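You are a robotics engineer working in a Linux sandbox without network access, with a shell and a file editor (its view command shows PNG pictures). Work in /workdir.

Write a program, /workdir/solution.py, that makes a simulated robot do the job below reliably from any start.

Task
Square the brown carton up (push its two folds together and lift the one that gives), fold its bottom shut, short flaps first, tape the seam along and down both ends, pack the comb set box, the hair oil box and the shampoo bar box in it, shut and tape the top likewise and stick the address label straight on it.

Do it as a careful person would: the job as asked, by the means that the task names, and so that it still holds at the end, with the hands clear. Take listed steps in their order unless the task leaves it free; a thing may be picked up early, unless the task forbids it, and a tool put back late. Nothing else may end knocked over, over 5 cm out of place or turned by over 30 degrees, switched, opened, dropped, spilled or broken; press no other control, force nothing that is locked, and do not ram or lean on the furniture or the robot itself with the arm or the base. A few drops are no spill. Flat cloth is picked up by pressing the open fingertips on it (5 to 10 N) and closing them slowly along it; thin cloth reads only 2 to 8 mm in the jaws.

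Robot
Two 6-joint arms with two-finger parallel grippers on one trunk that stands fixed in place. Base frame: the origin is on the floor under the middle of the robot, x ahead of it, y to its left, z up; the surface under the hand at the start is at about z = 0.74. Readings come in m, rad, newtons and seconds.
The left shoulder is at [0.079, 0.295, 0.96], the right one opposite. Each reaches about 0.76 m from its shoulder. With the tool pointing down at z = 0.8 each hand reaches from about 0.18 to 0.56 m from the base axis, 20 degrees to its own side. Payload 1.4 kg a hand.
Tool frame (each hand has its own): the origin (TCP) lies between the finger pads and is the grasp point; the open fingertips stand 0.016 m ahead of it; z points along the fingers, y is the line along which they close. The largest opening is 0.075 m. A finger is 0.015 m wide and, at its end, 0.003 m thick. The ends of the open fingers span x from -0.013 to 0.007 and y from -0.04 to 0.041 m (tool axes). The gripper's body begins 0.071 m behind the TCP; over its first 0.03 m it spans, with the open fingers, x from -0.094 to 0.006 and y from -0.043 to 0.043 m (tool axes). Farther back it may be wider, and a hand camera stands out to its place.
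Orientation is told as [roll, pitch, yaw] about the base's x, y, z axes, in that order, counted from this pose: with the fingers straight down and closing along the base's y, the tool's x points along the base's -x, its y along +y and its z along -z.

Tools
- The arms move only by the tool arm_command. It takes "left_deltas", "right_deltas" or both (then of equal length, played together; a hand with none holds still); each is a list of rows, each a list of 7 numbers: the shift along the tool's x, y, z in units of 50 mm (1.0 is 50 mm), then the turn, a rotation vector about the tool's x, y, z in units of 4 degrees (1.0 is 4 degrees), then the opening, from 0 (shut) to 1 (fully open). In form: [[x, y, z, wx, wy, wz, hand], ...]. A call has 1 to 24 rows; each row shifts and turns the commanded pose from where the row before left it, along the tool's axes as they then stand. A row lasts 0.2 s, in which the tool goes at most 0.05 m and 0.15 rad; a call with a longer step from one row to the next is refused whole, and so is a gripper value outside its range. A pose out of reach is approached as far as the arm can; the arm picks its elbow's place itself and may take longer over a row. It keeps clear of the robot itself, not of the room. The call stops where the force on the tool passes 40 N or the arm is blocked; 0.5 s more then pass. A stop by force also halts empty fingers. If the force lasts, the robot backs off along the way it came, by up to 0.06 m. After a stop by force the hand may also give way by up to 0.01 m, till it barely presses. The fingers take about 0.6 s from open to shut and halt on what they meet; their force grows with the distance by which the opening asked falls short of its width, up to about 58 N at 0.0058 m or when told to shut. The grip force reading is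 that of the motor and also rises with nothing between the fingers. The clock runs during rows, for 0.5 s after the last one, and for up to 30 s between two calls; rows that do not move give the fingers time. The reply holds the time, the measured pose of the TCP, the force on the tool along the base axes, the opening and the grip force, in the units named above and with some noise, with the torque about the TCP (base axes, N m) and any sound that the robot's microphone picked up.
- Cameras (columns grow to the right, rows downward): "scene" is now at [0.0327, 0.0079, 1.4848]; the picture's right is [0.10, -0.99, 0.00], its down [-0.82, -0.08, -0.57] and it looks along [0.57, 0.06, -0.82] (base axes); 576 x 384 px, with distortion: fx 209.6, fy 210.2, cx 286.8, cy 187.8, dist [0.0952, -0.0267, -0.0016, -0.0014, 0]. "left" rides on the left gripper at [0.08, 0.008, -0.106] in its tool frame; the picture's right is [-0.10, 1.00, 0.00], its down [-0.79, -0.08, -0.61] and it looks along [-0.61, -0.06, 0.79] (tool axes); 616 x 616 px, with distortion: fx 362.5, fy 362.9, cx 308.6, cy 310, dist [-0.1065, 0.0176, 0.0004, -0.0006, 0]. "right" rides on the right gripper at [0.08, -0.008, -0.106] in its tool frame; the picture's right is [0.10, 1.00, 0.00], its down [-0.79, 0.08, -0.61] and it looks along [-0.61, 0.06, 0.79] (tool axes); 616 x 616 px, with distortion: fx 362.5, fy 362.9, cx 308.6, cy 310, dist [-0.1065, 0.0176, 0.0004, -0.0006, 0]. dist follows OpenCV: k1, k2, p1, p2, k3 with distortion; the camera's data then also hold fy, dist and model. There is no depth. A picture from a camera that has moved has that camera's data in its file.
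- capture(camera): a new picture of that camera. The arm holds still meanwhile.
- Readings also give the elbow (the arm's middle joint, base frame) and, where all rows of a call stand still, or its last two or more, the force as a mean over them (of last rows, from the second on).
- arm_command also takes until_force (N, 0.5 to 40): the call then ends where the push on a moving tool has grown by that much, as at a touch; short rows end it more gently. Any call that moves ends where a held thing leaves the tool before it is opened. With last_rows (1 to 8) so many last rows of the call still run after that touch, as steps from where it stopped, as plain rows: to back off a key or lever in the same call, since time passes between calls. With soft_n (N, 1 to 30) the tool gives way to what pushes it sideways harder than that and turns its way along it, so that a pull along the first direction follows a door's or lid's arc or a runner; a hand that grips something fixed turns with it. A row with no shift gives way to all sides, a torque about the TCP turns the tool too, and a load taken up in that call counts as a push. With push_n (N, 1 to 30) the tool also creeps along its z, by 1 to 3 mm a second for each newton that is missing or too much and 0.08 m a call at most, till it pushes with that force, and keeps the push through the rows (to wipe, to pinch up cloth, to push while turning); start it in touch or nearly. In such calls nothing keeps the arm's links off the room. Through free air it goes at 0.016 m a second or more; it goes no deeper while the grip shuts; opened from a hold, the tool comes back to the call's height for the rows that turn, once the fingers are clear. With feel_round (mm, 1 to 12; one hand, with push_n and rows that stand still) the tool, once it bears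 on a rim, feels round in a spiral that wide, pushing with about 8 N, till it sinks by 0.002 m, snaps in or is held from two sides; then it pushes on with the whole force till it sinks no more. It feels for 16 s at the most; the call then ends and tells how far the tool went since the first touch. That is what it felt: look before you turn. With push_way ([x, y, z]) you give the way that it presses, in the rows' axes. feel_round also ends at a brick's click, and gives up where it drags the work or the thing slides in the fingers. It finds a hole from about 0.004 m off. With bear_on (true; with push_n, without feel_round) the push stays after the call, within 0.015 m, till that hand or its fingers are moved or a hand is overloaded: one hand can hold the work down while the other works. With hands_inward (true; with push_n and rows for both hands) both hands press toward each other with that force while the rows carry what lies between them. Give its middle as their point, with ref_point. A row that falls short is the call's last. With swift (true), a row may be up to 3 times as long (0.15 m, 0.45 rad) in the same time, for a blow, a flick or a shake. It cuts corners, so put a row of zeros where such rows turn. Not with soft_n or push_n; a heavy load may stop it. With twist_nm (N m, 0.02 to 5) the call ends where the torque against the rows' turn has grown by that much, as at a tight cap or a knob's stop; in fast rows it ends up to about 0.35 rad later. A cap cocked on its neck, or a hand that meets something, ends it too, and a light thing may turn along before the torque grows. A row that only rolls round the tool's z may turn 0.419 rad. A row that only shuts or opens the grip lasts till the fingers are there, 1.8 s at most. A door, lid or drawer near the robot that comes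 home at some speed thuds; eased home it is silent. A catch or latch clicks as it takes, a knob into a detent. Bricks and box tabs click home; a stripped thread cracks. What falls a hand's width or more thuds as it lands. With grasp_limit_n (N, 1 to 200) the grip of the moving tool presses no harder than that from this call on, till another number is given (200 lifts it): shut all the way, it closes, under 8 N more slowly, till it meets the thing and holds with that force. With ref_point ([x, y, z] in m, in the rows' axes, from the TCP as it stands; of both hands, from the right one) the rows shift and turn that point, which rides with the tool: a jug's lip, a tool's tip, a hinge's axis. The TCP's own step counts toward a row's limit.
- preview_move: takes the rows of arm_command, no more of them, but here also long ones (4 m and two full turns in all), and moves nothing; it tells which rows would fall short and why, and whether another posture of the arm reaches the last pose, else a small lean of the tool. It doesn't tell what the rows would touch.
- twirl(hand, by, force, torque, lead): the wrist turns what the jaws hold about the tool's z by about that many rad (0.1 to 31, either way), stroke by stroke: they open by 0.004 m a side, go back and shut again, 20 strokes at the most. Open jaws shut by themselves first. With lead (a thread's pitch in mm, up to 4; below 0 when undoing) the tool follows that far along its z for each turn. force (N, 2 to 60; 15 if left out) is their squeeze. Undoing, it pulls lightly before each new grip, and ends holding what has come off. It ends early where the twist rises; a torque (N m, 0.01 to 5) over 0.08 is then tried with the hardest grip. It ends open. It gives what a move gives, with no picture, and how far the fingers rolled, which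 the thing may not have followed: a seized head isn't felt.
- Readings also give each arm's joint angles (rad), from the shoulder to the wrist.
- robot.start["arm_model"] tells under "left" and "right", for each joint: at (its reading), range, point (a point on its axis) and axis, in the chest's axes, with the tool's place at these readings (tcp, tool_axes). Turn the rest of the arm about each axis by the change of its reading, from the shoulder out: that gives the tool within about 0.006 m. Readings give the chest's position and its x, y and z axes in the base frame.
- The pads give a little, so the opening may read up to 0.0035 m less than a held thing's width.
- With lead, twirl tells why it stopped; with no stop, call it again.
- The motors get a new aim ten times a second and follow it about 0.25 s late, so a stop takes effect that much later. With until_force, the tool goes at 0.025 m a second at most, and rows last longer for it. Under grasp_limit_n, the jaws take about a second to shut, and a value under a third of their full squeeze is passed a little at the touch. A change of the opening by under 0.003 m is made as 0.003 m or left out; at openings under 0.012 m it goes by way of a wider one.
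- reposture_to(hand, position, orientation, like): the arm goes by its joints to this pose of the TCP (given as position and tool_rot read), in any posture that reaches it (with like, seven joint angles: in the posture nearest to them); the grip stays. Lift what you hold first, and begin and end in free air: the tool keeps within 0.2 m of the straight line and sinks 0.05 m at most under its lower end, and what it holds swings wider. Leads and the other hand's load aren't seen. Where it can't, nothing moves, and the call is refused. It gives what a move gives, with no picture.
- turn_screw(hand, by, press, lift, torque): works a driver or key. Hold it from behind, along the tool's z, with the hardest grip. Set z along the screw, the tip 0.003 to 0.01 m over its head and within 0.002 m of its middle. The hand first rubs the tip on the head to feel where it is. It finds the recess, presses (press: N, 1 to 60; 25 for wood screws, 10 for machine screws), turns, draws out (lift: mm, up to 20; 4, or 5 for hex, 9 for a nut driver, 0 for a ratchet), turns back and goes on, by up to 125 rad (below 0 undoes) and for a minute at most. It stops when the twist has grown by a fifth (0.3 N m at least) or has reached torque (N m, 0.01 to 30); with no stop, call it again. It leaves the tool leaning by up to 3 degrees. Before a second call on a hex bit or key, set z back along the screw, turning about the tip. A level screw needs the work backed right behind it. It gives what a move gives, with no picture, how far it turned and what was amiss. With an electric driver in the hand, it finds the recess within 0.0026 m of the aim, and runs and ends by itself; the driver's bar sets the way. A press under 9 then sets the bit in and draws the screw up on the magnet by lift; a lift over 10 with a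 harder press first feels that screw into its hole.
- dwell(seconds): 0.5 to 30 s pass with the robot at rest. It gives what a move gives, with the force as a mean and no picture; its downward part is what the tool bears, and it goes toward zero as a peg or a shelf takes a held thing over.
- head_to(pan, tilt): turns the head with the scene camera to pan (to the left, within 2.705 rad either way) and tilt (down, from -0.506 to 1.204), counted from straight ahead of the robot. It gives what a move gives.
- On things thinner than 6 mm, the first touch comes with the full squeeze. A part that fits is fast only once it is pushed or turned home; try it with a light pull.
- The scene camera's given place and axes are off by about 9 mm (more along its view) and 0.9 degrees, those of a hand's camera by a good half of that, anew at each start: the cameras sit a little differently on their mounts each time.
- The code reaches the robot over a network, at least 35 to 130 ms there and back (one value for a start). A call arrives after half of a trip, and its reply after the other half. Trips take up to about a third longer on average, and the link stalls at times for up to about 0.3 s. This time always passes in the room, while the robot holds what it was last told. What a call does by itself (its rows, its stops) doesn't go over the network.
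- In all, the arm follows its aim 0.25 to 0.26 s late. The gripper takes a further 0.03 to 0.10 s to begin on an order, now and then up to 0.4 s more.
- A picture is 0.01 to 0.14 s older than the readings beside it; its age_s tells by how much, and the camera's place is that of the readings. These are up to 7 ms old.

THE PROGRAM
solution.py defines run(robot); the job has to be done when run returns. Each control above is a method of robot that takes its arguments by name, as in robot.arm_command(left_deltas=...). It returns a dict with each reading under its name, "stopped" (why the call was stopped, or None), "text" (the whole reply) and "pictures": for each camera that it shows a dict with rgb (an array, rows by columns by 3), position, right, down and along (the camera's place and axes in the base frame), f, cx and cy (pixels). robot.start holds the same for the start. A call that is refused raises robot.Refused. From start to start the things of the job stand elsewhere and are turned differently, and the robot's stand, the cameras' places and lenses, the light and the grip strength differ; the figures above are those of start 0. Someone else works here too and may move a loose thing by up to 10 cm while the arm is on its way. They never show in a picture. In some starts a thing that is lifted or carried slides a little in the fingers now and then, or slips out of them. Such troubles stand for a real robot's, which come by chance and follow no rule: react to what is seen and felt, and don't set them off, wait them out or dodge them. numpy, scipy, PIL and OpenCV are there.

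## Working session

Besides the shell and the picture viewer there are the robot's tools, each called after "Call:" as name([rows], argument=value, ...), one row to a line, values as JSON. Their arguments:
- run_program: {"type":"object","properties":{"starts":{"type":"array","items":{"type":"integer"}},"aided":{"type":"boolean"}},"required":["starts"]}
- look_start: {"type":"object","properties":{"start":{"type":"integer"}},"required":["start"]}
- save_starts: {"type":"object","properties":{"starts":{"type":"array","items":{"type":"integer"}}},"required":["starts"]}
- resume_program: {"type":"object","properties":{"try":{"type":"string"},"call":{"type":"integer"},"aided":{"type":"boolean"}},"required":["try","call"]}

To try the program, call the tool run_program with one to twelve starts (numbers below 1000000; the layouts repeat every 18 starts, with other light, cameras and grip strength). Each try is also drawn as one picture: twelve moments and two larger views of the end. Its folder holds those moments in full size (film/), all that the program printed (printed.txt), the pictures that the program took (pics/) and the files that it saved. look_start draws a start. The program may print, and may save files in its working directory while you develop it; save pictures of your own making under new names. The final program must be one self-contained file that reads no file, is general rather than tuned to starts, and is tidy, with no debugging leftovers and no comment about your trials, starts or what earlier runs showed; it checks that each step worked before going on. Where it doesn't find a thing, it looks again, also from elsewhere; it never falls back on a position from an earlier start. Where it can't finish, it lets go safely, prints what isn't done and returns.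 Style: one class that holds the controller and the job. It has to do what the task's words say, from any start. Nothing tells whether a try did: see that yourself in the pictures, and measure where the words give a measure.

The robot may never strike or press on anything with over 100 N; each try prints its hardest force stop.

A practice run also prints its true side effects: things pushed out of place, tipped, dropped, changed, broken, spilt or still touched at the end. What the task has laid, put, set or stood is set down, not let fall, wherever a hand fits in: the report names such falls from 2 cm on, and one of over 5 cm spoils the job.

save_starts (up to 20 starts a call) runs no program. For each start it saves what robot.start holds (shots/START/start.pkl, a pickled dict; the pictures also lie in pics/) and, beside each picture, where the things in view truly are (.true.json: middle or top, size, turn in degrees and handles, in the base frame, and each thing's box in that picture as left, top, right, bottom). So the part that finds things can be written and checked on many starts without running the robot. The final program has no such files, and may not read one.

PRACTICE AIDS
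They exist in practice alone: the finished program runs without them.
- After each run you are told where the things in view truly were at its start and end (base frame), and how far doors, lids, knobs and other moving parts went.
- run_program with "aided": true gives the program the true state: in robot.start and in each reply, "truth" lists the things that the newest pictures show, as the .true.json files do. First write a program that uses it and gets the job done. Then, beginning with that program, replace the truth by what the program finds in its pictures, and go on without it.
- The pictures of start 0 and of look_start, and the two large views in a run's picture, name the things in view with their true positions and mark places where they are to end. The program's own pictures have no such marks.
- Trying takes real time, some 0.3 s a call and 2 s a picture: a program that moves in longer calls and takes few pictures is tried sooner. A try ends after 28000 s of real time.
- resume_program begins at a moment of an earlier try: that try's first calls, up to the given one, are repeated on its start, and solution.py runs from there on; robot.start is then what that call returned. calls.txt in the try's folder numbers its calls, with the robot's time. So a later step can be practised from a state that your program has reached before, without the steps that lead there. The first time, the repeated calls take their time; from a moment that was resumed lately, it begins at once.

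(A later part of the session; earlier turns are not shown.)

```bash
cd /workdir; cat src/25_things.py src/35_look.py
```

```text
    # ------------------------------------------------------------------ things

    # A thing's state is its position, its roll, pitch and yaw. A box's goes on with its size; the carton's with the
    # angle of its corners and those of its four upper flaps. The carton's frame lies on the table, under the middle
    # of what it rests on.

    @staticmethod
    def frame_of(state):
        return pose(state[:3], rot(Z, state[5]) @ rot(Y, state[4]) @ rot(X, state[3]))

    def place(self, name):
        return self.frame_of(self.things[name])

    def put(self, name, frame):
        """Note a thing's new place."""
        angles = Rotation.from_matrix(frame[:3, :3]).as_euler("xyz", degrees=True)
        self.things[name] = np.r_[frame[:3, 3], angles, self.things[name][6:]]

    def size(self, name):
        """A box's width, length and height, as it lies."""
        return self.things[name][6:] if name in BOXES else np.zeros(3)

    def bend(self, **angles):
        """Note new angles of the carton's corners and flaps."""
        self.things["carton"] = self.things["carton"].copy()
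        for name, angle in angles.items():
            self.things["carton"][ANGLES[name]] = angle

    def angle(self, name):
        return self.things["carton"][ANGLES[name]]

    def rim(self, frame=None):
        """The frame in the middle of the standing carton's upper rim."""
        frame = self.place("carton") if frame is None else frame
        return frame @ pose((HEIGHT + (0.0025 if self.stance == "upright" else FLAP + 0.001)) * Z)

    def carton_parts(self, corner, flaps):
        across = WIDTH * (rot(Z, corner) @ -Y)
        corners = [sx * across / 2 + sy * LENGTH / 2 * Y for sx, sy in ((-1, -1), (-1, 1), (1, 1), (1, -1), (-1, -1))]
        middle = {"lying": pose((0, across[1] / 2, BOARD + across[0] / 2), rot(Y, -90)),
                  "upside down": pose((HEIGHT / 2 + 0.0015 + FLAP) * Z), "upright": pose((HEIGHT / 2 + 0.003) * Z),
                  "on its side": pose((FLAP / 2 - 0.001, 0, 0.0865), rot(Y, -90))}[self.stance]
        parts = []
        for i, (a, b) in enumerate(zip(corners, corners[1:])):
            span, along = np.linalg.norm(b - a), unit(b - a)
            inward = np.cross(along, Z)
            wall = middle @ pose((a + b - inward * BOARD) / 2, np.column_stack([inward, along, Z]))
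            hinge = HEIGHT / 2 + (0.0015, -0.0025)[i % 2]
            parts.append((wall, (0.003, span + BOARD, 2 * hinge)))
            parts.append((wall @ pose(hinge * Z, rot(Y, flaps[i])) @ pose(FLAP / 2 * Z), (0.003, span - BOARD, FLAP)))
            if self.stance in ("lying", "upside down"):
                parts.append((wall @ pose(-(hinge + FLAP / 2) * Z), (0.003, span - BOARD, FLAP)))
        return parts + [(middle @ pose(-HEIGHT / 2 * Z), (WIDTH, LENGTH, 0.003))] * (self.stance == "on its side")

    def parts(self, name, state=None, whole=False):
        """The boxes of a thing that have its colour; with `whole`, the others too."""
        state = self.things[name] if state is None else state
        if name == "carton":
            parts = self.carton_parts(state[6], state[7:])
        elif name == "gun":
            across, thick = (.106, .054) if whole else (.0725, .001)
            parts = [(pose(HUB - thick / 2 * Z, rot(Z, a)), (across, across / 5, thick)) for a in np.arange(8) * 22.5]
            if abs(state[3]) > 90 and not whole:
                # From below, the gun's plate hides most of its hub.
                parts = [(pose((HUB[0], HUB[1] + y, 0.003)), (2 * np.sqrt(.037 ** 2 - y ** 2), .009, .001)) for y in (.014, .023, .032)]
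            parts += [(pose((.12, -.04, .027)), (.07, .05, .054))] * whole + [(pose(HANDLE), (.128, .019, .03))]
        elif name == "label":
            parts = [(pose(), LABEL)]
        else:
            parts = [(pose(), state[6:])]
        frame = self.frame_of(state)
        return [(frame @ local, size) for local, size in parts]

    def obstacles(self, *left_out):
        """The boxes of everything known that no hand holds, by name."""
        return {n: [self.fixtures[n]] if n in self.fixtures else self.parts(n, whole=True)
                for n in [*self.fixtures, *self.things] if n not in (*left_out, *self.held.values())}

    def surroundings(self, *left_out):
        return solids(sum(self.obstacles(*left_out).values(), []))

    # ------------------------------------------------------------------ seeing

    @staticmethod
    def chroma(rgb):
        light = np.log(np.maximum(rgb.astype(np.float32), 0) + 4)
        return light[..., ::2] - light[..., 1:2]

    def balance(self, views):
        """Find each camera's cast, from where greys, the table and the carton lie among its colours."""
        casts = np.stack(np.meshgrid(np.arange(-12, 25), np.arange(-36, -3), indexing="ij"), -1).reshape(-1, 2)
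        for camera in CAMERAS:
            rgb = np.vstack([cv2.blur(v["rgb"], (3, 3))[::3, ::3].reshape(-1, 3) for v in views if v["camera"] == camera])
            counts = np.histogram2d(*self.chroma(rgb[rgb[:, 1] > 45]).T, 200, [(-1.005, 0.995)] * 2)[0]
            density = np.log(cv2.GaussianBlur(counts, (0, 0), 1.5) + 1)
            spots = [casts + 100 + np.round(np.array(COLOURS[c][0]) * 100).astype(int) for c in ("grey", "table", "brown")]
            self.table_colour[camera] = casts[np.argmax(sum(density[tuple(s.T)] for s in spots))] / 100

    def share(self, view, rgb, colours):
        """How much nearer (0 to 1) pixel values are to these colours than to any other."""
        if colours == ("white",):
            if "white" not in view:
                sample = view["rgb"][::4, ::4]
                table = sample[self.share(view, sample, ("table",)) > 0.7, 1]
                view["white"] = 0.75 * np.percentile(table, 70) if len(table) > 50 else 90
            return np.minimum(self.share(view, rgb, ("grey",)), np.clip(0.5 + 1.5 * (rgb[..., 1] / view["white"] - 1), 0, 1))
        chroma = self.chroma(rgb) - self.table_colour[view["camera"]].astype(np.float32)
        if colours == ("brown",):
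            # The carton's dark inside, lit by its own walls, is more strongly coloured.
            chroma *= np.clip(rgb[..., 1:2] / np.float32(42), 0.6, 1)
        nearest = [np.inf, np.inf]
        for colour, samples in COLOURS.items():
            for u, v in samples:
                distance = np.hypot(chroma[..., 0] - u, chroma[..., 1] - v)
                nearest[colour in colours] = np.minimum(nearest[colour in colours], distance)
        return nearest[0] / (nearest[0] + nearest[1])

    def clear_of_robot(self, view):
        """Mask of the pixels that the robot does not hide."""
        if "clear" not in view:
            rim = np.vstack([np.linspace(a, b, 20) for a, b in itertools.combinations(CORNERS[1::2], 2)])
            groups = [rim * TRUNK[1] + TRUNK[0]]
            for h, (q, width) in view["arms"].items():
                centres, radii = self.balls(h, self.true_pose(h, q), width, loaded=False)
                shells = centres[:, None] + (radii[:, None, None] + 0.002) * np.vstack([CORNERS * 1.3, np.eye(3), -np.eye(3)])
                members = [range(8), range(8, 16), range(16, 20), [18, 20, 21], [19, 22, 23, 24, 25],
                           range(25, 31), range(30, 34)]
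                if view["camera"] == h:
                    del members[3]
                groups += [shells[list(m)].reshape(-1, 3) for m in members]
            view["clear"] = view["valid"].copy()
            for points in groups:
                ahead = points[apply(inverse(view["frame"]), points)[:, 2] > 0.02]
                if len(ahead) > 2:
                    cv2.fillConvexPoly(view["clear"], cv2.convexHull(self.project(view, ahead).astype(np.int32)), 0)
        return view["clear"]

    def sample(self, view, pixels):
        """Values at a grid of pixels, and which of them show something besides the robot."""
        pixels = np.clip(pixels, -9, 2000).astype(np.float32)
        rgb = cv2.remap(view["rgb"].astype(np.float32), pixels, None, cv2.INTER_LINEAR)
        return rgb, cv2.remap(self.clear_of_robot(view), pixels, None, cv2.INTER_NEAREST) > 0

    @staticmethod
    def grid(xs, ys, height):
        return np.stack(np.meshgrid(np.arange(*xs, CELL), np.arange(*ys, CELL), height, indexing="ij"), -1)[:, :, 0]

    def patches(self, view, rgb, colours):
        """Where a picture shows these colours; print on white counts as white."""
        mask = np.uint8(self.share(view, rgb, colours) > 0.5)
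        return cv2.morphologyEx(mask, cv2.MORPH_CLOSE, np.ones((5, 5))) if colours == ("white",) else mask

    def top_view(self, views, colours, height):
        """A map of one height: from +1 where all views show these colours to -1 where none does."""
        grid = self.grid(*MAP, height)
        hits, seen = np.zeros((2,) + grid.shape[:2], np.float32)
        for view in views:
            rgb, clear = self.sample(view, self.project(view, grid))
            hits += clear * self.patches(view, rgb, colours)
            seen += clear
        return (2 * hits - seen) / (seen + 0.2)

    def best_match(self, evidence, template, turns):
        """Score, x, y and yaw at which a square template fits a map best."""
        best, middle = (-np.inf,), (len(template) - 1) / 2
        for yaw in turns:
            turn = cv2.getRotationMatrix2D((middle, middle), float(yaw), 1)
            score = cv2.filter2D(evidence, -1, cv2.warpAffine(template.astype(np.float32), turn, template.shape),
                                 borderType=cv2.BORDER_CONSTANT)
            i, j = np.unravel_index(score.argmax(), score.shape)
            best = max(best, (score[i, j] / np.abs(template).sum(), MAP[0][0] + i * CELL, MAP[1][0] + j * CELL, yaw))
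        return best

    def search(self, name, views, turns):
        """Move a thing's state to where its footprint best covers its colour, at any of these yaws."""
        state = self.things[name] * np.r_[0, 0, 1, 1, 1, 0, np.ones(len(self.things[name]) - 6)]
        frames, sizes = solids(self.parts(name, state))
        top = np.max(frames[:, 2, 3] + np.sum(np.abs(frames[:, 2, :3]) * sizes, 1) / 2)
        reach = (np.max(np.linalg.norm(frames[:, :2, 3], axis=1) + np.linalg.norm(sizes, axis=1) / 2) // CELL + 5) * CELL
        cells = self.grid((-reach, reach + CELL / 2), (-reach, reach + CELL / 2), 2.0)
        lines = unit((0.002, 0.002, -1)) * np.ones((cells[..., 0].size, 1))
        inside = binary_fill_holes(np.isfinite(first_hit(cells.reshape(-1, 3), lines, frames, sizes + 0.002)).reshape(cells.shape[:2]))
        template = 1.7 * inside - 0.7 * binary_dilation(inside, iterations=4)
        evidence = self.top_view(views, self.colours[name], top - 0.002)
        taken = distances(self.grid(*MAP, TABLE + 0.02).reshape(-1, 3), *self.surroundings(name, *self.fixtures)).min(1, initial=1) < 0.004
        evidence[taken.reshape(evidence.shape)] = -0.3
        state[[0, 1, 5]] = self.best_match(evidence, template, turns)[1:]
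        self.things[name] = state

    def outline(self, view, name, radius, colours):
        """Seek a thing's outline within so many pixels of where it is expected.

        Returns how many points of it are in sight and, for those found, their part, place, normal and pixel.
        """
        frames, sizes = solids(self.parts(name))
        part, local, along = edge_points(sizes, 0.014 if name == "carton" else 0.008)
        origin, axes = view["frame"][:3, 3], view["frame"][:3, :3]
        points = placed(frames[part], local)
        pixels = self.project(view, points)
        tangent = self.project(view, placed(frames[part], local + 0.004 * along)) - pixels
        normals = tangent[:, ::-1] * (1, -1) / (np.linalg.norm(tangent, axis=1, keepdims=True) + 1e-9)
        covered = [np.isfinite(first_hit(origin, self.sight_lines(view, pixels + s * normals) @ axes.T, frames, sizes)) for s in (-0.3, 0.3)]
        normals[covered[1]] *= -1
        keep = np.flatnonzero((covered[0] != covered[1]) & (np.linalg.norm(tangent, axis=1) > 0.4)
                              & np.all((pixels > 0) & (pixels < view["rgb"].shape[1::-1]), axis=1))
        hidden = first_hit(origin, self.sight_lines(view, pixels[keep]) @ axes.T, *self.surroundings(name))
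        keep = keep[hidden > np.linalg.norm(points[keep] - origin, axis=1) - 0.012]
        if len(keep) == 0:
            return 0, keep, local[keep], normals[keep], pixels[keep]
        offsets = np.arange(-radius - 4, radius + 4.1, 0.5)
        rgb, clear = self.sample(view, pixels[keep, None] + offsets[:, None] * normals[keep, None])
        total = np.cumsum(np.clip(2 * self.share(view, cv2.blur(rgb, (2, 1)), colours) - 0.5, 0, 1), axis=1)
        drop = (2 * total[:, 8:-8] - total[:, :-16] - total[:, 16:]) / 8
        best = np.argmax(drop - 0.25 * (offsets[8:-8] / radius) ** 2, axis=1)
        rows = np.arange(len(keep))
        slope = np.sum((rgb[:, 2:] - rgb[:, :-2]) ** 2, axis=2)
        near = best[:, None] + 7 + np.arange(-3, 4)
        weights = slope[rows[:, None], near] ** 2 + 1e-9
        offset = np.sum(offsets[near + 1] * weights, axis=1) / weights.sum(1)
        in_sight = clear[:, 2 * radius:2 * radius + 17].all(1)
        found = clear[rows[:, None], best[:, None] + np.arange(17)].all(1) & (drop[rows, best] > 0.4)
        keep = keep[found]
        return in_sight.sum(), part[keep], local[keep], normals[keep], pixels[keep] + offset[found, None] * normals[keep]

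    def fit(self, spreads, views, radii=(12, 8, 4, 3), cameras=False):
        """Fit things to their outlines; `spreads` tells for each how far each number of its state may be off.

        With `cameras`, the robot's errors are fitted too. Returns for each thing the part of its outline that was
        found where it now belongs, and how many points that are.
        """
        prior = {n: self.things[n] for n in spreads}
        free = {n: np.flatnonzero(spreads[n]) for n in spreads}
        cuts = np.cumsum([len(f) for f in free.values()])
        x = np.r_[np.zeros(cuts[-1]), np.concatenate([self.errors[c] for c in CAMERAS]) / ERROR_SPREAD if cameras else []]

        def states(x):
            changed = {n: prior[n].copy() for n in spreads}
            for n, change in zip(spreads, np.split(x, cuts)):
                changed[n][free[n]] += change * np.array(spreads[n])[free[n]]
            return changed

        def misses(x):
            frames = {n: solids(self.parts(n, state))[0] for n, state in states(x).items()}
            errors = self.split_errors(x[cuts[-1]:]) if cameras else None
            eyes = [self.camera_frame(v, errors) if cameras else v["frame"] for v in views]
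            return np.concatenate([np.sum((self.project(views[i], placed(frames[n][part], local), eyes[i]) - pixels) * normals, 1)
                                   for i, n, _, part, local, normals, pixels in sights])

        def residuals(x):
            return np.r_[misses(x) * trust / 2, x[:cuts[-1]], self.error_prior(x[cuts[-1]:]) if cameras else []]

        for radius in radii:
            sights = [(i, n, *self.outline(v, n, radius, self.colours[n])) for i, v in enumerate(views) for n in spreads]
            for scale in (radius / 2, radius / 5):
                trust = 1 / np.sqrt(1 + (misses(x) / scale) ** 2) ** 1.5
                x = x + newton_step(residuals, x)
            self.things.update(states(x))
            if cameras:
                self.adopt_errors(x[cuts[-1]:], views)
        agree = np.abs(misses(x)) < 2
        owner = np.repeat([s[1] for s in sights], [len(s[3]) for s in sights])
        return {n: (agree[owner == n].sum() / (1 + sum(s[2] for s in sights if s[1] == n)), agree[owner == n].sum()) for n in spreads}

    # ------------------------------------------------------------------ keeping track of things

    def within_reach(self, hand, frame):
        """A pose near this one that keeps well off the joints' limits."""
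        q = np.clip(self.motor_angles(hand, frame), JOINT_LOW + (0.12, 0.12, 0.5, 0.12, 0.12, 0.12), JOINT_HIGH - 0.12)
        return self.true_pose(hand, q)

    def lookout(self, hand, target, wrist):
        """A pose with the wrist at a place, from which a hand's camera sees a point."""
        rotation = tool_axes(target - wrist + 0.07 * Z, -Z - 0.5 * X) @ rot(Y, 18)
        return self.within_reach(hand, pose(wrist + rotation @ (0.044, 0, 0.1663), rotation))

    def withdraw(self, target, post=0):
        """Take the free hands away to where they look at a point."""
        for h in sorted(HANDS, key=lambda h: -self.aim[h][2, 3]):
            if not self.held[h]:
                self.travel(h, self.lookout(h, target, np.array(LOOKOUTS[post]) * (1, SIDE[h], 1)), FULL_OPENING)
            if not self.rehearsing:
                self.regain_command(h)

    def centre(self, name):
        return solids(self.parts(name))[0][:, :3, 3].mean(0)

    def spreads(self, name):
        """How far each number of a thing's state may be off."""
        if name in self.held.values():
            return np.array([0.006] * 3 + [4.0] * 3)
        if name != "carton":
            return np.pad(ON_TABLE, (0, len(self.things[name]) - 6))
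        return np.r_[ON_TABLE, 8 if self.stance == "lying" else 2, 0, [12 * (self.stance in STANDING)] * 3]

    def rough_fit(self, name, views):
        """Shift, turn and bend a thing till it best covers its colour in the views."""
        evidence = [(2.0 * self.patches(v, v["rgb"][::2, ::2], self.colours[name]) - 1) * self.clear_of_robot(v)[::2, ::2] for v in views]
        start, spreads = self.things[name], self.spreads(name)
        free = np.flatnonzero(spreads)
        flap = free >= ANGLES["near"]

        def state(x):
            return start + spreads * (x @ np.eye(len(start))[free])

        def cost(x, _):
            frames, sizes = solids(self.parts(name, state(x)))
            corners = np.array([apply(f, CORNERS * s) for f, s in zip(frames, sizes)])
            covered = 0
            for view, colour in zip(views, evidence):
                mask = np.zeros(colour.shape, np.uint8)
                for pixels in self.project(view, corners):
                    cv2.fillConvexPoly(mask, cv2.convexHull(np.clip(pixels * 8, -8e4, 8e4).astype(np.int32)), 1, shift=4)
                covered += colour[mask > 0].sum()
            return np.abs(x) @ np.where(flap, 10, 3) - covered

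        low, high = (np.where(flap, (limit - start[free]) / spreads[free], span) for limit, span in ((-30, -5), (110, 5)))
        self.things[name] = state(minimise(cost, np.zeros(len(free)), low, high, finest=0.015)[0])

    def near_flap(self, views):
        """The near flap stands before the carton's own brown, so its angle is told by the contrast along its edges."""
        angles, parts, score = np.arange(max(-20, self.angle("near") - 56), 81, 2), self.parts("carton"), 0
        span = parts.pop(1)[1][1]
        others = solids(parts + sum(self.obstacles("carton").values(), []))
        edge = [(0, y * span, FLAP) for y in np.linspace(-0.45, 0.45, 14)] + [(0, y * span, z) for y in (-0.5, 0.5) for z in (0.045, 0.06, 0.075)]
        points, beside = (np.vstack([apply(self.hinge("near", a), edge + step * np.repeat([Y, Z], (14, 6), 0)) for a in angles])
                          for step in (0, 0.004))
        for view in views:
            origin, pixels, radius = view["frame"][:3, 3], self.project(view, points), 2 if view["camera"] == "scene" else 4
            normals = (self.project(view, beside) - pixels)[:, ::-1] * (1, -1)
            normals /= np.linalg.norm(normals, axis=1, keepdims=True) + 1e-9
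            rgb, clear = self.sample(view, pixels[:, None] + np.arange(-radius, radius + 1)[:, None] * normals[:, None])
            ranges, light = np.linalg.norm(points - origin, axis=1), np.log(rgb.sum(2) + 30)
            in_sight = clear.all(1) & (first_hit(origin, (points - origin) / ranges[:, None], *others) > ranges - 0.01)
            contrast = np.minimum(5 * np.abs(light[:, 2:] - light[:, :-2]).max(1), 1)
            score += (in_sight * (contrast - 0.4)).reshape(len(angles), -1).sum(1)
        score = score - 3 * np.minimum(np.abs(angles - self.angle("near")) / 15, 1)
        return angles[score.argmax()] if score.max() > 6 else self.angle("near")

    def locate(self, name, views):
        """Correct a thing's state from views; returns the part of its outline that was found."""
        self.rough_fit(name, views)
        if name == "carton" and self.stance in STANDING:
            self.fit({name: self.spreads(name)}, views, (6, 4))
            self.bend(near=self.near_flap(views))
        agreement, count = self.fit({name: self.spreads(name)}, views, (6, 4, 3))[name]
        if name == "carton":
            self.bend(far=min(self.angle("far"), 90))
        return agreement * min(1, count / 25)

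    def tipped(self, name):
        """The states of a thing that lies on another of its sides."""
        x, y, z, roll, _, yaw, *size = self.things[name]
        if name == "gun":
            return [np.array([x, y, 2 * TABLE + GUN_HEIGHT - z, 180 - abs(roll), 0, yaw])]
        sizes = [s for s in itertools.permutations(size) if s[0] < s[1] and s[2] < 0.1 and s != tuple(size)] if name in BOXES else []
        return [np.r_[x, y, TABLE + s[2] / 2, 0, 0, yaw, s] for s in sizes]

    def observe(self, name):
        """Look at a thing and correct its state. Where it is not as expected, it may be as last seen, elsewhere or tipped."""
        guesses = [(self.stance, self.things[name])]
        stance, state = self.last_seen[name]
        if not np.array_equal(state, self.things[name]):
            guesses.append((stance if name == "carton" else self.stance, state))
        target, views, half = self.centre(name), [], 180 if name == "gun" else 90
        tries = [*itertools.product(((), range(-32, 33, 4), range(36, 2 * half - 35, 4)), guesses),
                 *[(range(-half, half, 4), (self.stance, state)) for state in self.tipped(name)]]
        for post in range(len(LOOKOUTS)):
            self.withdraw(target, post)
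            if name in self.held.values():
                return
            views += self.looks(*CAMERAS)
            found = []
            for turns, (self.stance, self.things[name]) in tries:
                if turns:
                    self.search(name, views, self.things[name][5] + turns)
                found.append((self.locate(name, views) - 0.03 * bool(turns), self.stance, self.things[name]))
                if found[-1][0] > 0.65:
                    break
            agreement, self.stance, self.things[name] = max(found, key=lambda f: f[0])
            if agreement > 0.55 - 0.05 * post:
                self.last_seen[name] = self.stance, self.things[name]
                return
            target = self.centre(name)
            self.stance, self.things[name] = guesses[0]
        raise Failed(f"the {name} is not to be found")

    def glance(self, name):
        """With the hands about to touch a thing, make sure that it still stands where it was seen."""
        if self.rehearsing:
            return
        views, before = self.looks(*CAMERAS), self.things[name]
        in_sight = sum(self.outline(v, name, 4, self.colours[name])[0] for v in views)
        agreement = self.locate(name, views)
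        change = np.abs(self.things[name] - before)
        if in_sight > 25 and (agreement < 0.2 or np.hypot(*change[:2]) > 0.012 or change[5] > 8):
            raise Failed(f"the {name} has been moved")
        if name == "carton" or agreement < 0.45:
            self.things[name] = before
```

```bash
cd /workdir; cat tmp/t17.py; cat tmp/dry.py; cat exp/x.py exp/all.py
```

```text
import sys;sys.path.insert(0,'/workdir/tmp');A=sys.argv[1:];sys.argv=['x']
from dry import *
c=marked('089_start125',1)
settings = {"along": (-0.042, -0.045, -0.01), "tilt": (25, 10, 30), "lean": (28, 0, 40), "pitch": (48, 44, 61), "swing": (10, 0, 35),"pin": (-0.02, -0.021, 0.03)}
C=c.place('carton');print({k:apply(inverse(C),c.place(k)[:3,3])[:2] for k in c.things},{k:apply(inverse(C),v[0][:3,3])[:2] for k,v in c.fixtures.items()})
def f(v): return ' '.join(f'{x:.3g}' for x in v.values())
for dx,dy,dyaw in eval(A[0]):
    G=C@pose((dx,dy,0),rot(Z,dyaw));g=(*G[:2,3],yaw_of(G))
    s,v=c.plan(functools.partial(c.slide_flat,*g),along=(0.06,-.09,.11),tilt=(14,10,30),lean=(0,-25,35));t1=top(c)
    def there(**v): c.stand('carton',G);c.open_up(133,**v)
    s2,v2=c.plan(there,**settings)
    print((dx,dy,dyaw),np.array(g),f'slide {s:.1f}',f(v),t1[:70],f'|| open {s2:.1f}',f(v2),top(c)[:110])
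# offline run of the whole job on the model: python3 tmp/dry.py layouts [stages]
import sys,json,glob,pickle,time,os;sys.path.insert(0,'/workdir')
from lib import *
np.set_printoptions(precision=3,suppress=True,linewidth=220,legacy='1.25')
def nm(f): return getattr(f,'__name__',None) or f.func.__name__+str(tuple(round(a,3) if isinstance(a,float) else getattr(a,'__name__','then') if callable(a) else a for a in f.args))
def top(c): return ' '.join(f"{'-'.join(k) if isinstance(k,tuple) else k}={v:.1f}@{c.where.get(k)}" for k,v in sorted(c.strains.items(),key=lambda t:-t[1]) if v>.15)
class Dry(CartonPacker):
    quiet=.5
    def call(s,*a,**k): return s.state
    def play(s,rows):
        for h in rows: s.opening[h],s.push[h],s.aim[h]=rows[h][-1]
    where={}
    def strain(s,w,m,c):
        if s.tolerated==np.inf and max(0,1-m/c)**2>s.strains.get(w,0):
            f=sys._getframe(1)
            while f.f_code.co_name in('judge','move','travel','both','sweep','follow','stand'): f=f.f_back
            s.where[w]=f'{f.f_code.co_name}+{f.f_lineno-f.f_code.co_firstlineno}'
        super().strain(w,m,c)
    def way(s,h,goal,op):
        t=time.time();r=super().way(h,goal,op)
        if r is None or time.time()-t>3:
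            f=sys._getframe(2);P=[s.aim[h]]+list(s.by_joints(h,s.motor_angles(h,s.aim[h]),s.motor_angles(h,goal)));B=[s.balls(h,p,op) for p in P];o=HANDS[h=='left'];o=s.balls(o,s.aim[o],s.opening[o])
            G={'arms':[s.gap_between(b,o)-.012 for b in B],'body':[s.body_gap(h,p,b) for p,b in zip(P,B)],**{n:[(distances(b[0],*solids(x))-b[1][:,None]).min() for b in B] for n,x in s.obstacles().items()}}
            print('   NO WAY' if r is None else '   slow way',h,f'{f.f_code.co_name}+{f.f_lineno-f.f_code.co_firstlineno}',{k:np.array([g[0],min(g),g[-1]]) for k,g in G.items() if min(g)<.025},round(s.reach(h,[s.aim[h]]),2),round(s.reach(h,[goal]),2),f'{time.time()-t:.0f}s')
        return r
    def settle(s,*a,**k): pass
    def miss(s,h): return 0*Z
    def tool(s,h): return s.aim[h]
    def pin_lip(s,lip):
        with contextlib.suppress(Failed) if not s.rehearsing else contextlib.nullcontext(): super().pin_lip(lip)
    def check(s,c,m):
        if 'fingers' not in m: super().check(c,m)
    def observe(s,n): s.withdraw(s.centre(n))
    def glance(s,n): pass
    def tape_is_on(s): return True
    def packed_share(s,n): return s.things[n][2]>TABLE+s.size(n)[2]/2+.004
    def regain_command(s,h): pass
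    def back_off(s): raise RuntimeError('gave up')
    def do(s,step,**k):
        t=time.time();st,v=s.plan(step,**k)
        if st<s.quiet and any(w in nm(step) for w in('slide','moved','turn_f','lay(','aside','stand_up','roll','drawn')): print('  ',nm(step),np.array(list(v.values())))
        if st>=s.quiet: print(f"   {nm(step)} {st:.2f}",{a:round(b,3 if abs(b)<1 else 0) for a,b in v.items()},top(s),f'{time.time()-t:.0f}s')
        step(**v)
    def station(s,step,start,**k):
        t=time.time();r=super().station(step,start,**k)
        if r[0]>=s.quiet: print(f'     station {nm(step)} {r[0]:.2f}',np.array(r[1]),top(s),f'{time.time()-t:.0f}s')
        return r
def sized(c):
    for k in BOXES:
        if k in c.things: c.things[k]=np.r_[c.things[k][:6],BOXES[k]]
    return c
def layout(n):
    class R: start=pickle.load(open(f'/workdir/shots/{n}/start.pkl','rb'))
    c=Dry(R);f=sorted(glob.glob(f'/workdir/tmp/lay_{n}.pkl'))
    if f:
        d=pickle.load(open(f[0],'rb'));c.__dict__.update({k:d[k] for k in('things','fixtures','errors','table_corner')})
    else:
        T={t['name']:t for f in glob.glob(f'/workdir/shots/{n}/pics/*.true.json') for t in json.load(open(f))['things']}
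        b=T['brown carton'];c.things['carton']=np.r_[b['centre'][:2],TABLE,0,0,b['yaw']+90,2,0,0,0,0];C=c.place('carton')
        g=T.get('red tape gun',dict(centre=apply(C,(0,-.37,0)),yaw=b['yaw']+90));c.things['gun']=np.r_[g['centre'][:2],TABLE,0,0,g['yaw']]
        for k in[*BOXES,'label']: t=T[k if k!='label' else 'address label'];c.things[k]=np.r_[t['centre'],0,0,t['yaw']+90]
        c.note_feeder();c.table_corner=pose((0,0,0))@C@pose((-.19,.48,0))
        c.fixtures['table']=c.table_corner @ pose((1, -1, -0.1)), (2.02, 2, 0.2);c.fixtures['wall']=c.table_corner @ pose((0, 0.1, 0)), (4, 0.2, 2)
        c.fixtures['leaflet']=C@pose((.29,-.19,0),rot(Y,18))@pose((.04,0,.1425)),(.09,.44,.285)
    for h in HANDS: c.aim[h]=c.true_pose(h,np.radians(REST))
    return sized(c)
def marked(run,k):
    class R: start=pickle.load(open(f'/workdir/shots/{int(run.split("start")[1])%18}/start.pkl','rb'))
    c=Dry(R);d=pickle.load(open(f'/workdir/runs/{run}/mark_{k}.pkl','rb'));d.pop('state');c.__dict__.update(d);c.leeway=.012;return sized(c)
if __name__=='__main__' and ':' in sys.argv[1]:
    for it in sys.argv[1].split(','):
        run,k=it.split(':');k=int(k);run=run if '_' in run else '076_start'+run;c=marked(run,k);print(run,k,c.things['carton'][[0,1,5]]);t=time.time()
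        if len(sys.argv)>3: c.quiet=float(sys.argv[3])
        try:
            for what,st in c.stages()[k:int(sys.argv[2])]: st()
        except (Failed,RuntimeError) as e: print('   FAILED in',what,e)
        print(f'   {time.time()-t:.0f}s')
elif __name__=='__main__':
    for n in map(int,sys.argv[1].split(',')):
        c=layout(n);print('LAYOUT',n,c.things['carton'][[0,1,5]],'gun',c.things['gun'][[0,1,5]]);t=time.time()
        if len(sys.argv)>3: c.quiet=float(sys.argv[3])
        try:
            for what,st in c.stages()[:int(sys.argv[2]) if len(sys.argv)>2 else None]: st()
        except (Failed,RuntimeError) as e: print('   FAILED in',what,e)
        print(f'   {time.time()-t:.0f}s')
RESUME='089_start125 1'
def experiment(c):
    mv=c.move
    def show():
        C=inverse(c.place('carton'));T={}
        for cam in('scene','left'):
            c.call('capture',camera=cam)
        print(*[f"{''.join(w[0] for w in n.split()[2:4])} {(apply(C,v['centre'])*1e3).round(0)} {v.get('now',0):.0f}" for n,v in sorted(c.truth.items()) if v['call']>=c.n-1 and n.split()[2:4] in(['front','bottom'],['front','top'],['back','wall'],['left','wall'])],'| tip',*[(apply(C,apply(c.tool(h),TIP+(0,-.0385*(h=='right'),0)))*1e3).round(0) for h in HANDS],C[:3,:3]@felt(c,'right'))
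    def move(left=None,right=None,speed=1.0):
        if not c.rehearsing and isinstance(right,list) and len(right)==8 and speed==.4:
            show()
            for w in right[:3]: mv(right=w,speed=speed);show()
            for t in(.2,.4,.6,.8): mv(right=blend(right[2][0],right[3][0],t),speed=speed);show()
            raise SystemError
        return mv(left,right,speed)
    c.move=move
    with contextlib.suppress(SystemError): c.square_up()
def experiment(c): job(c)
```

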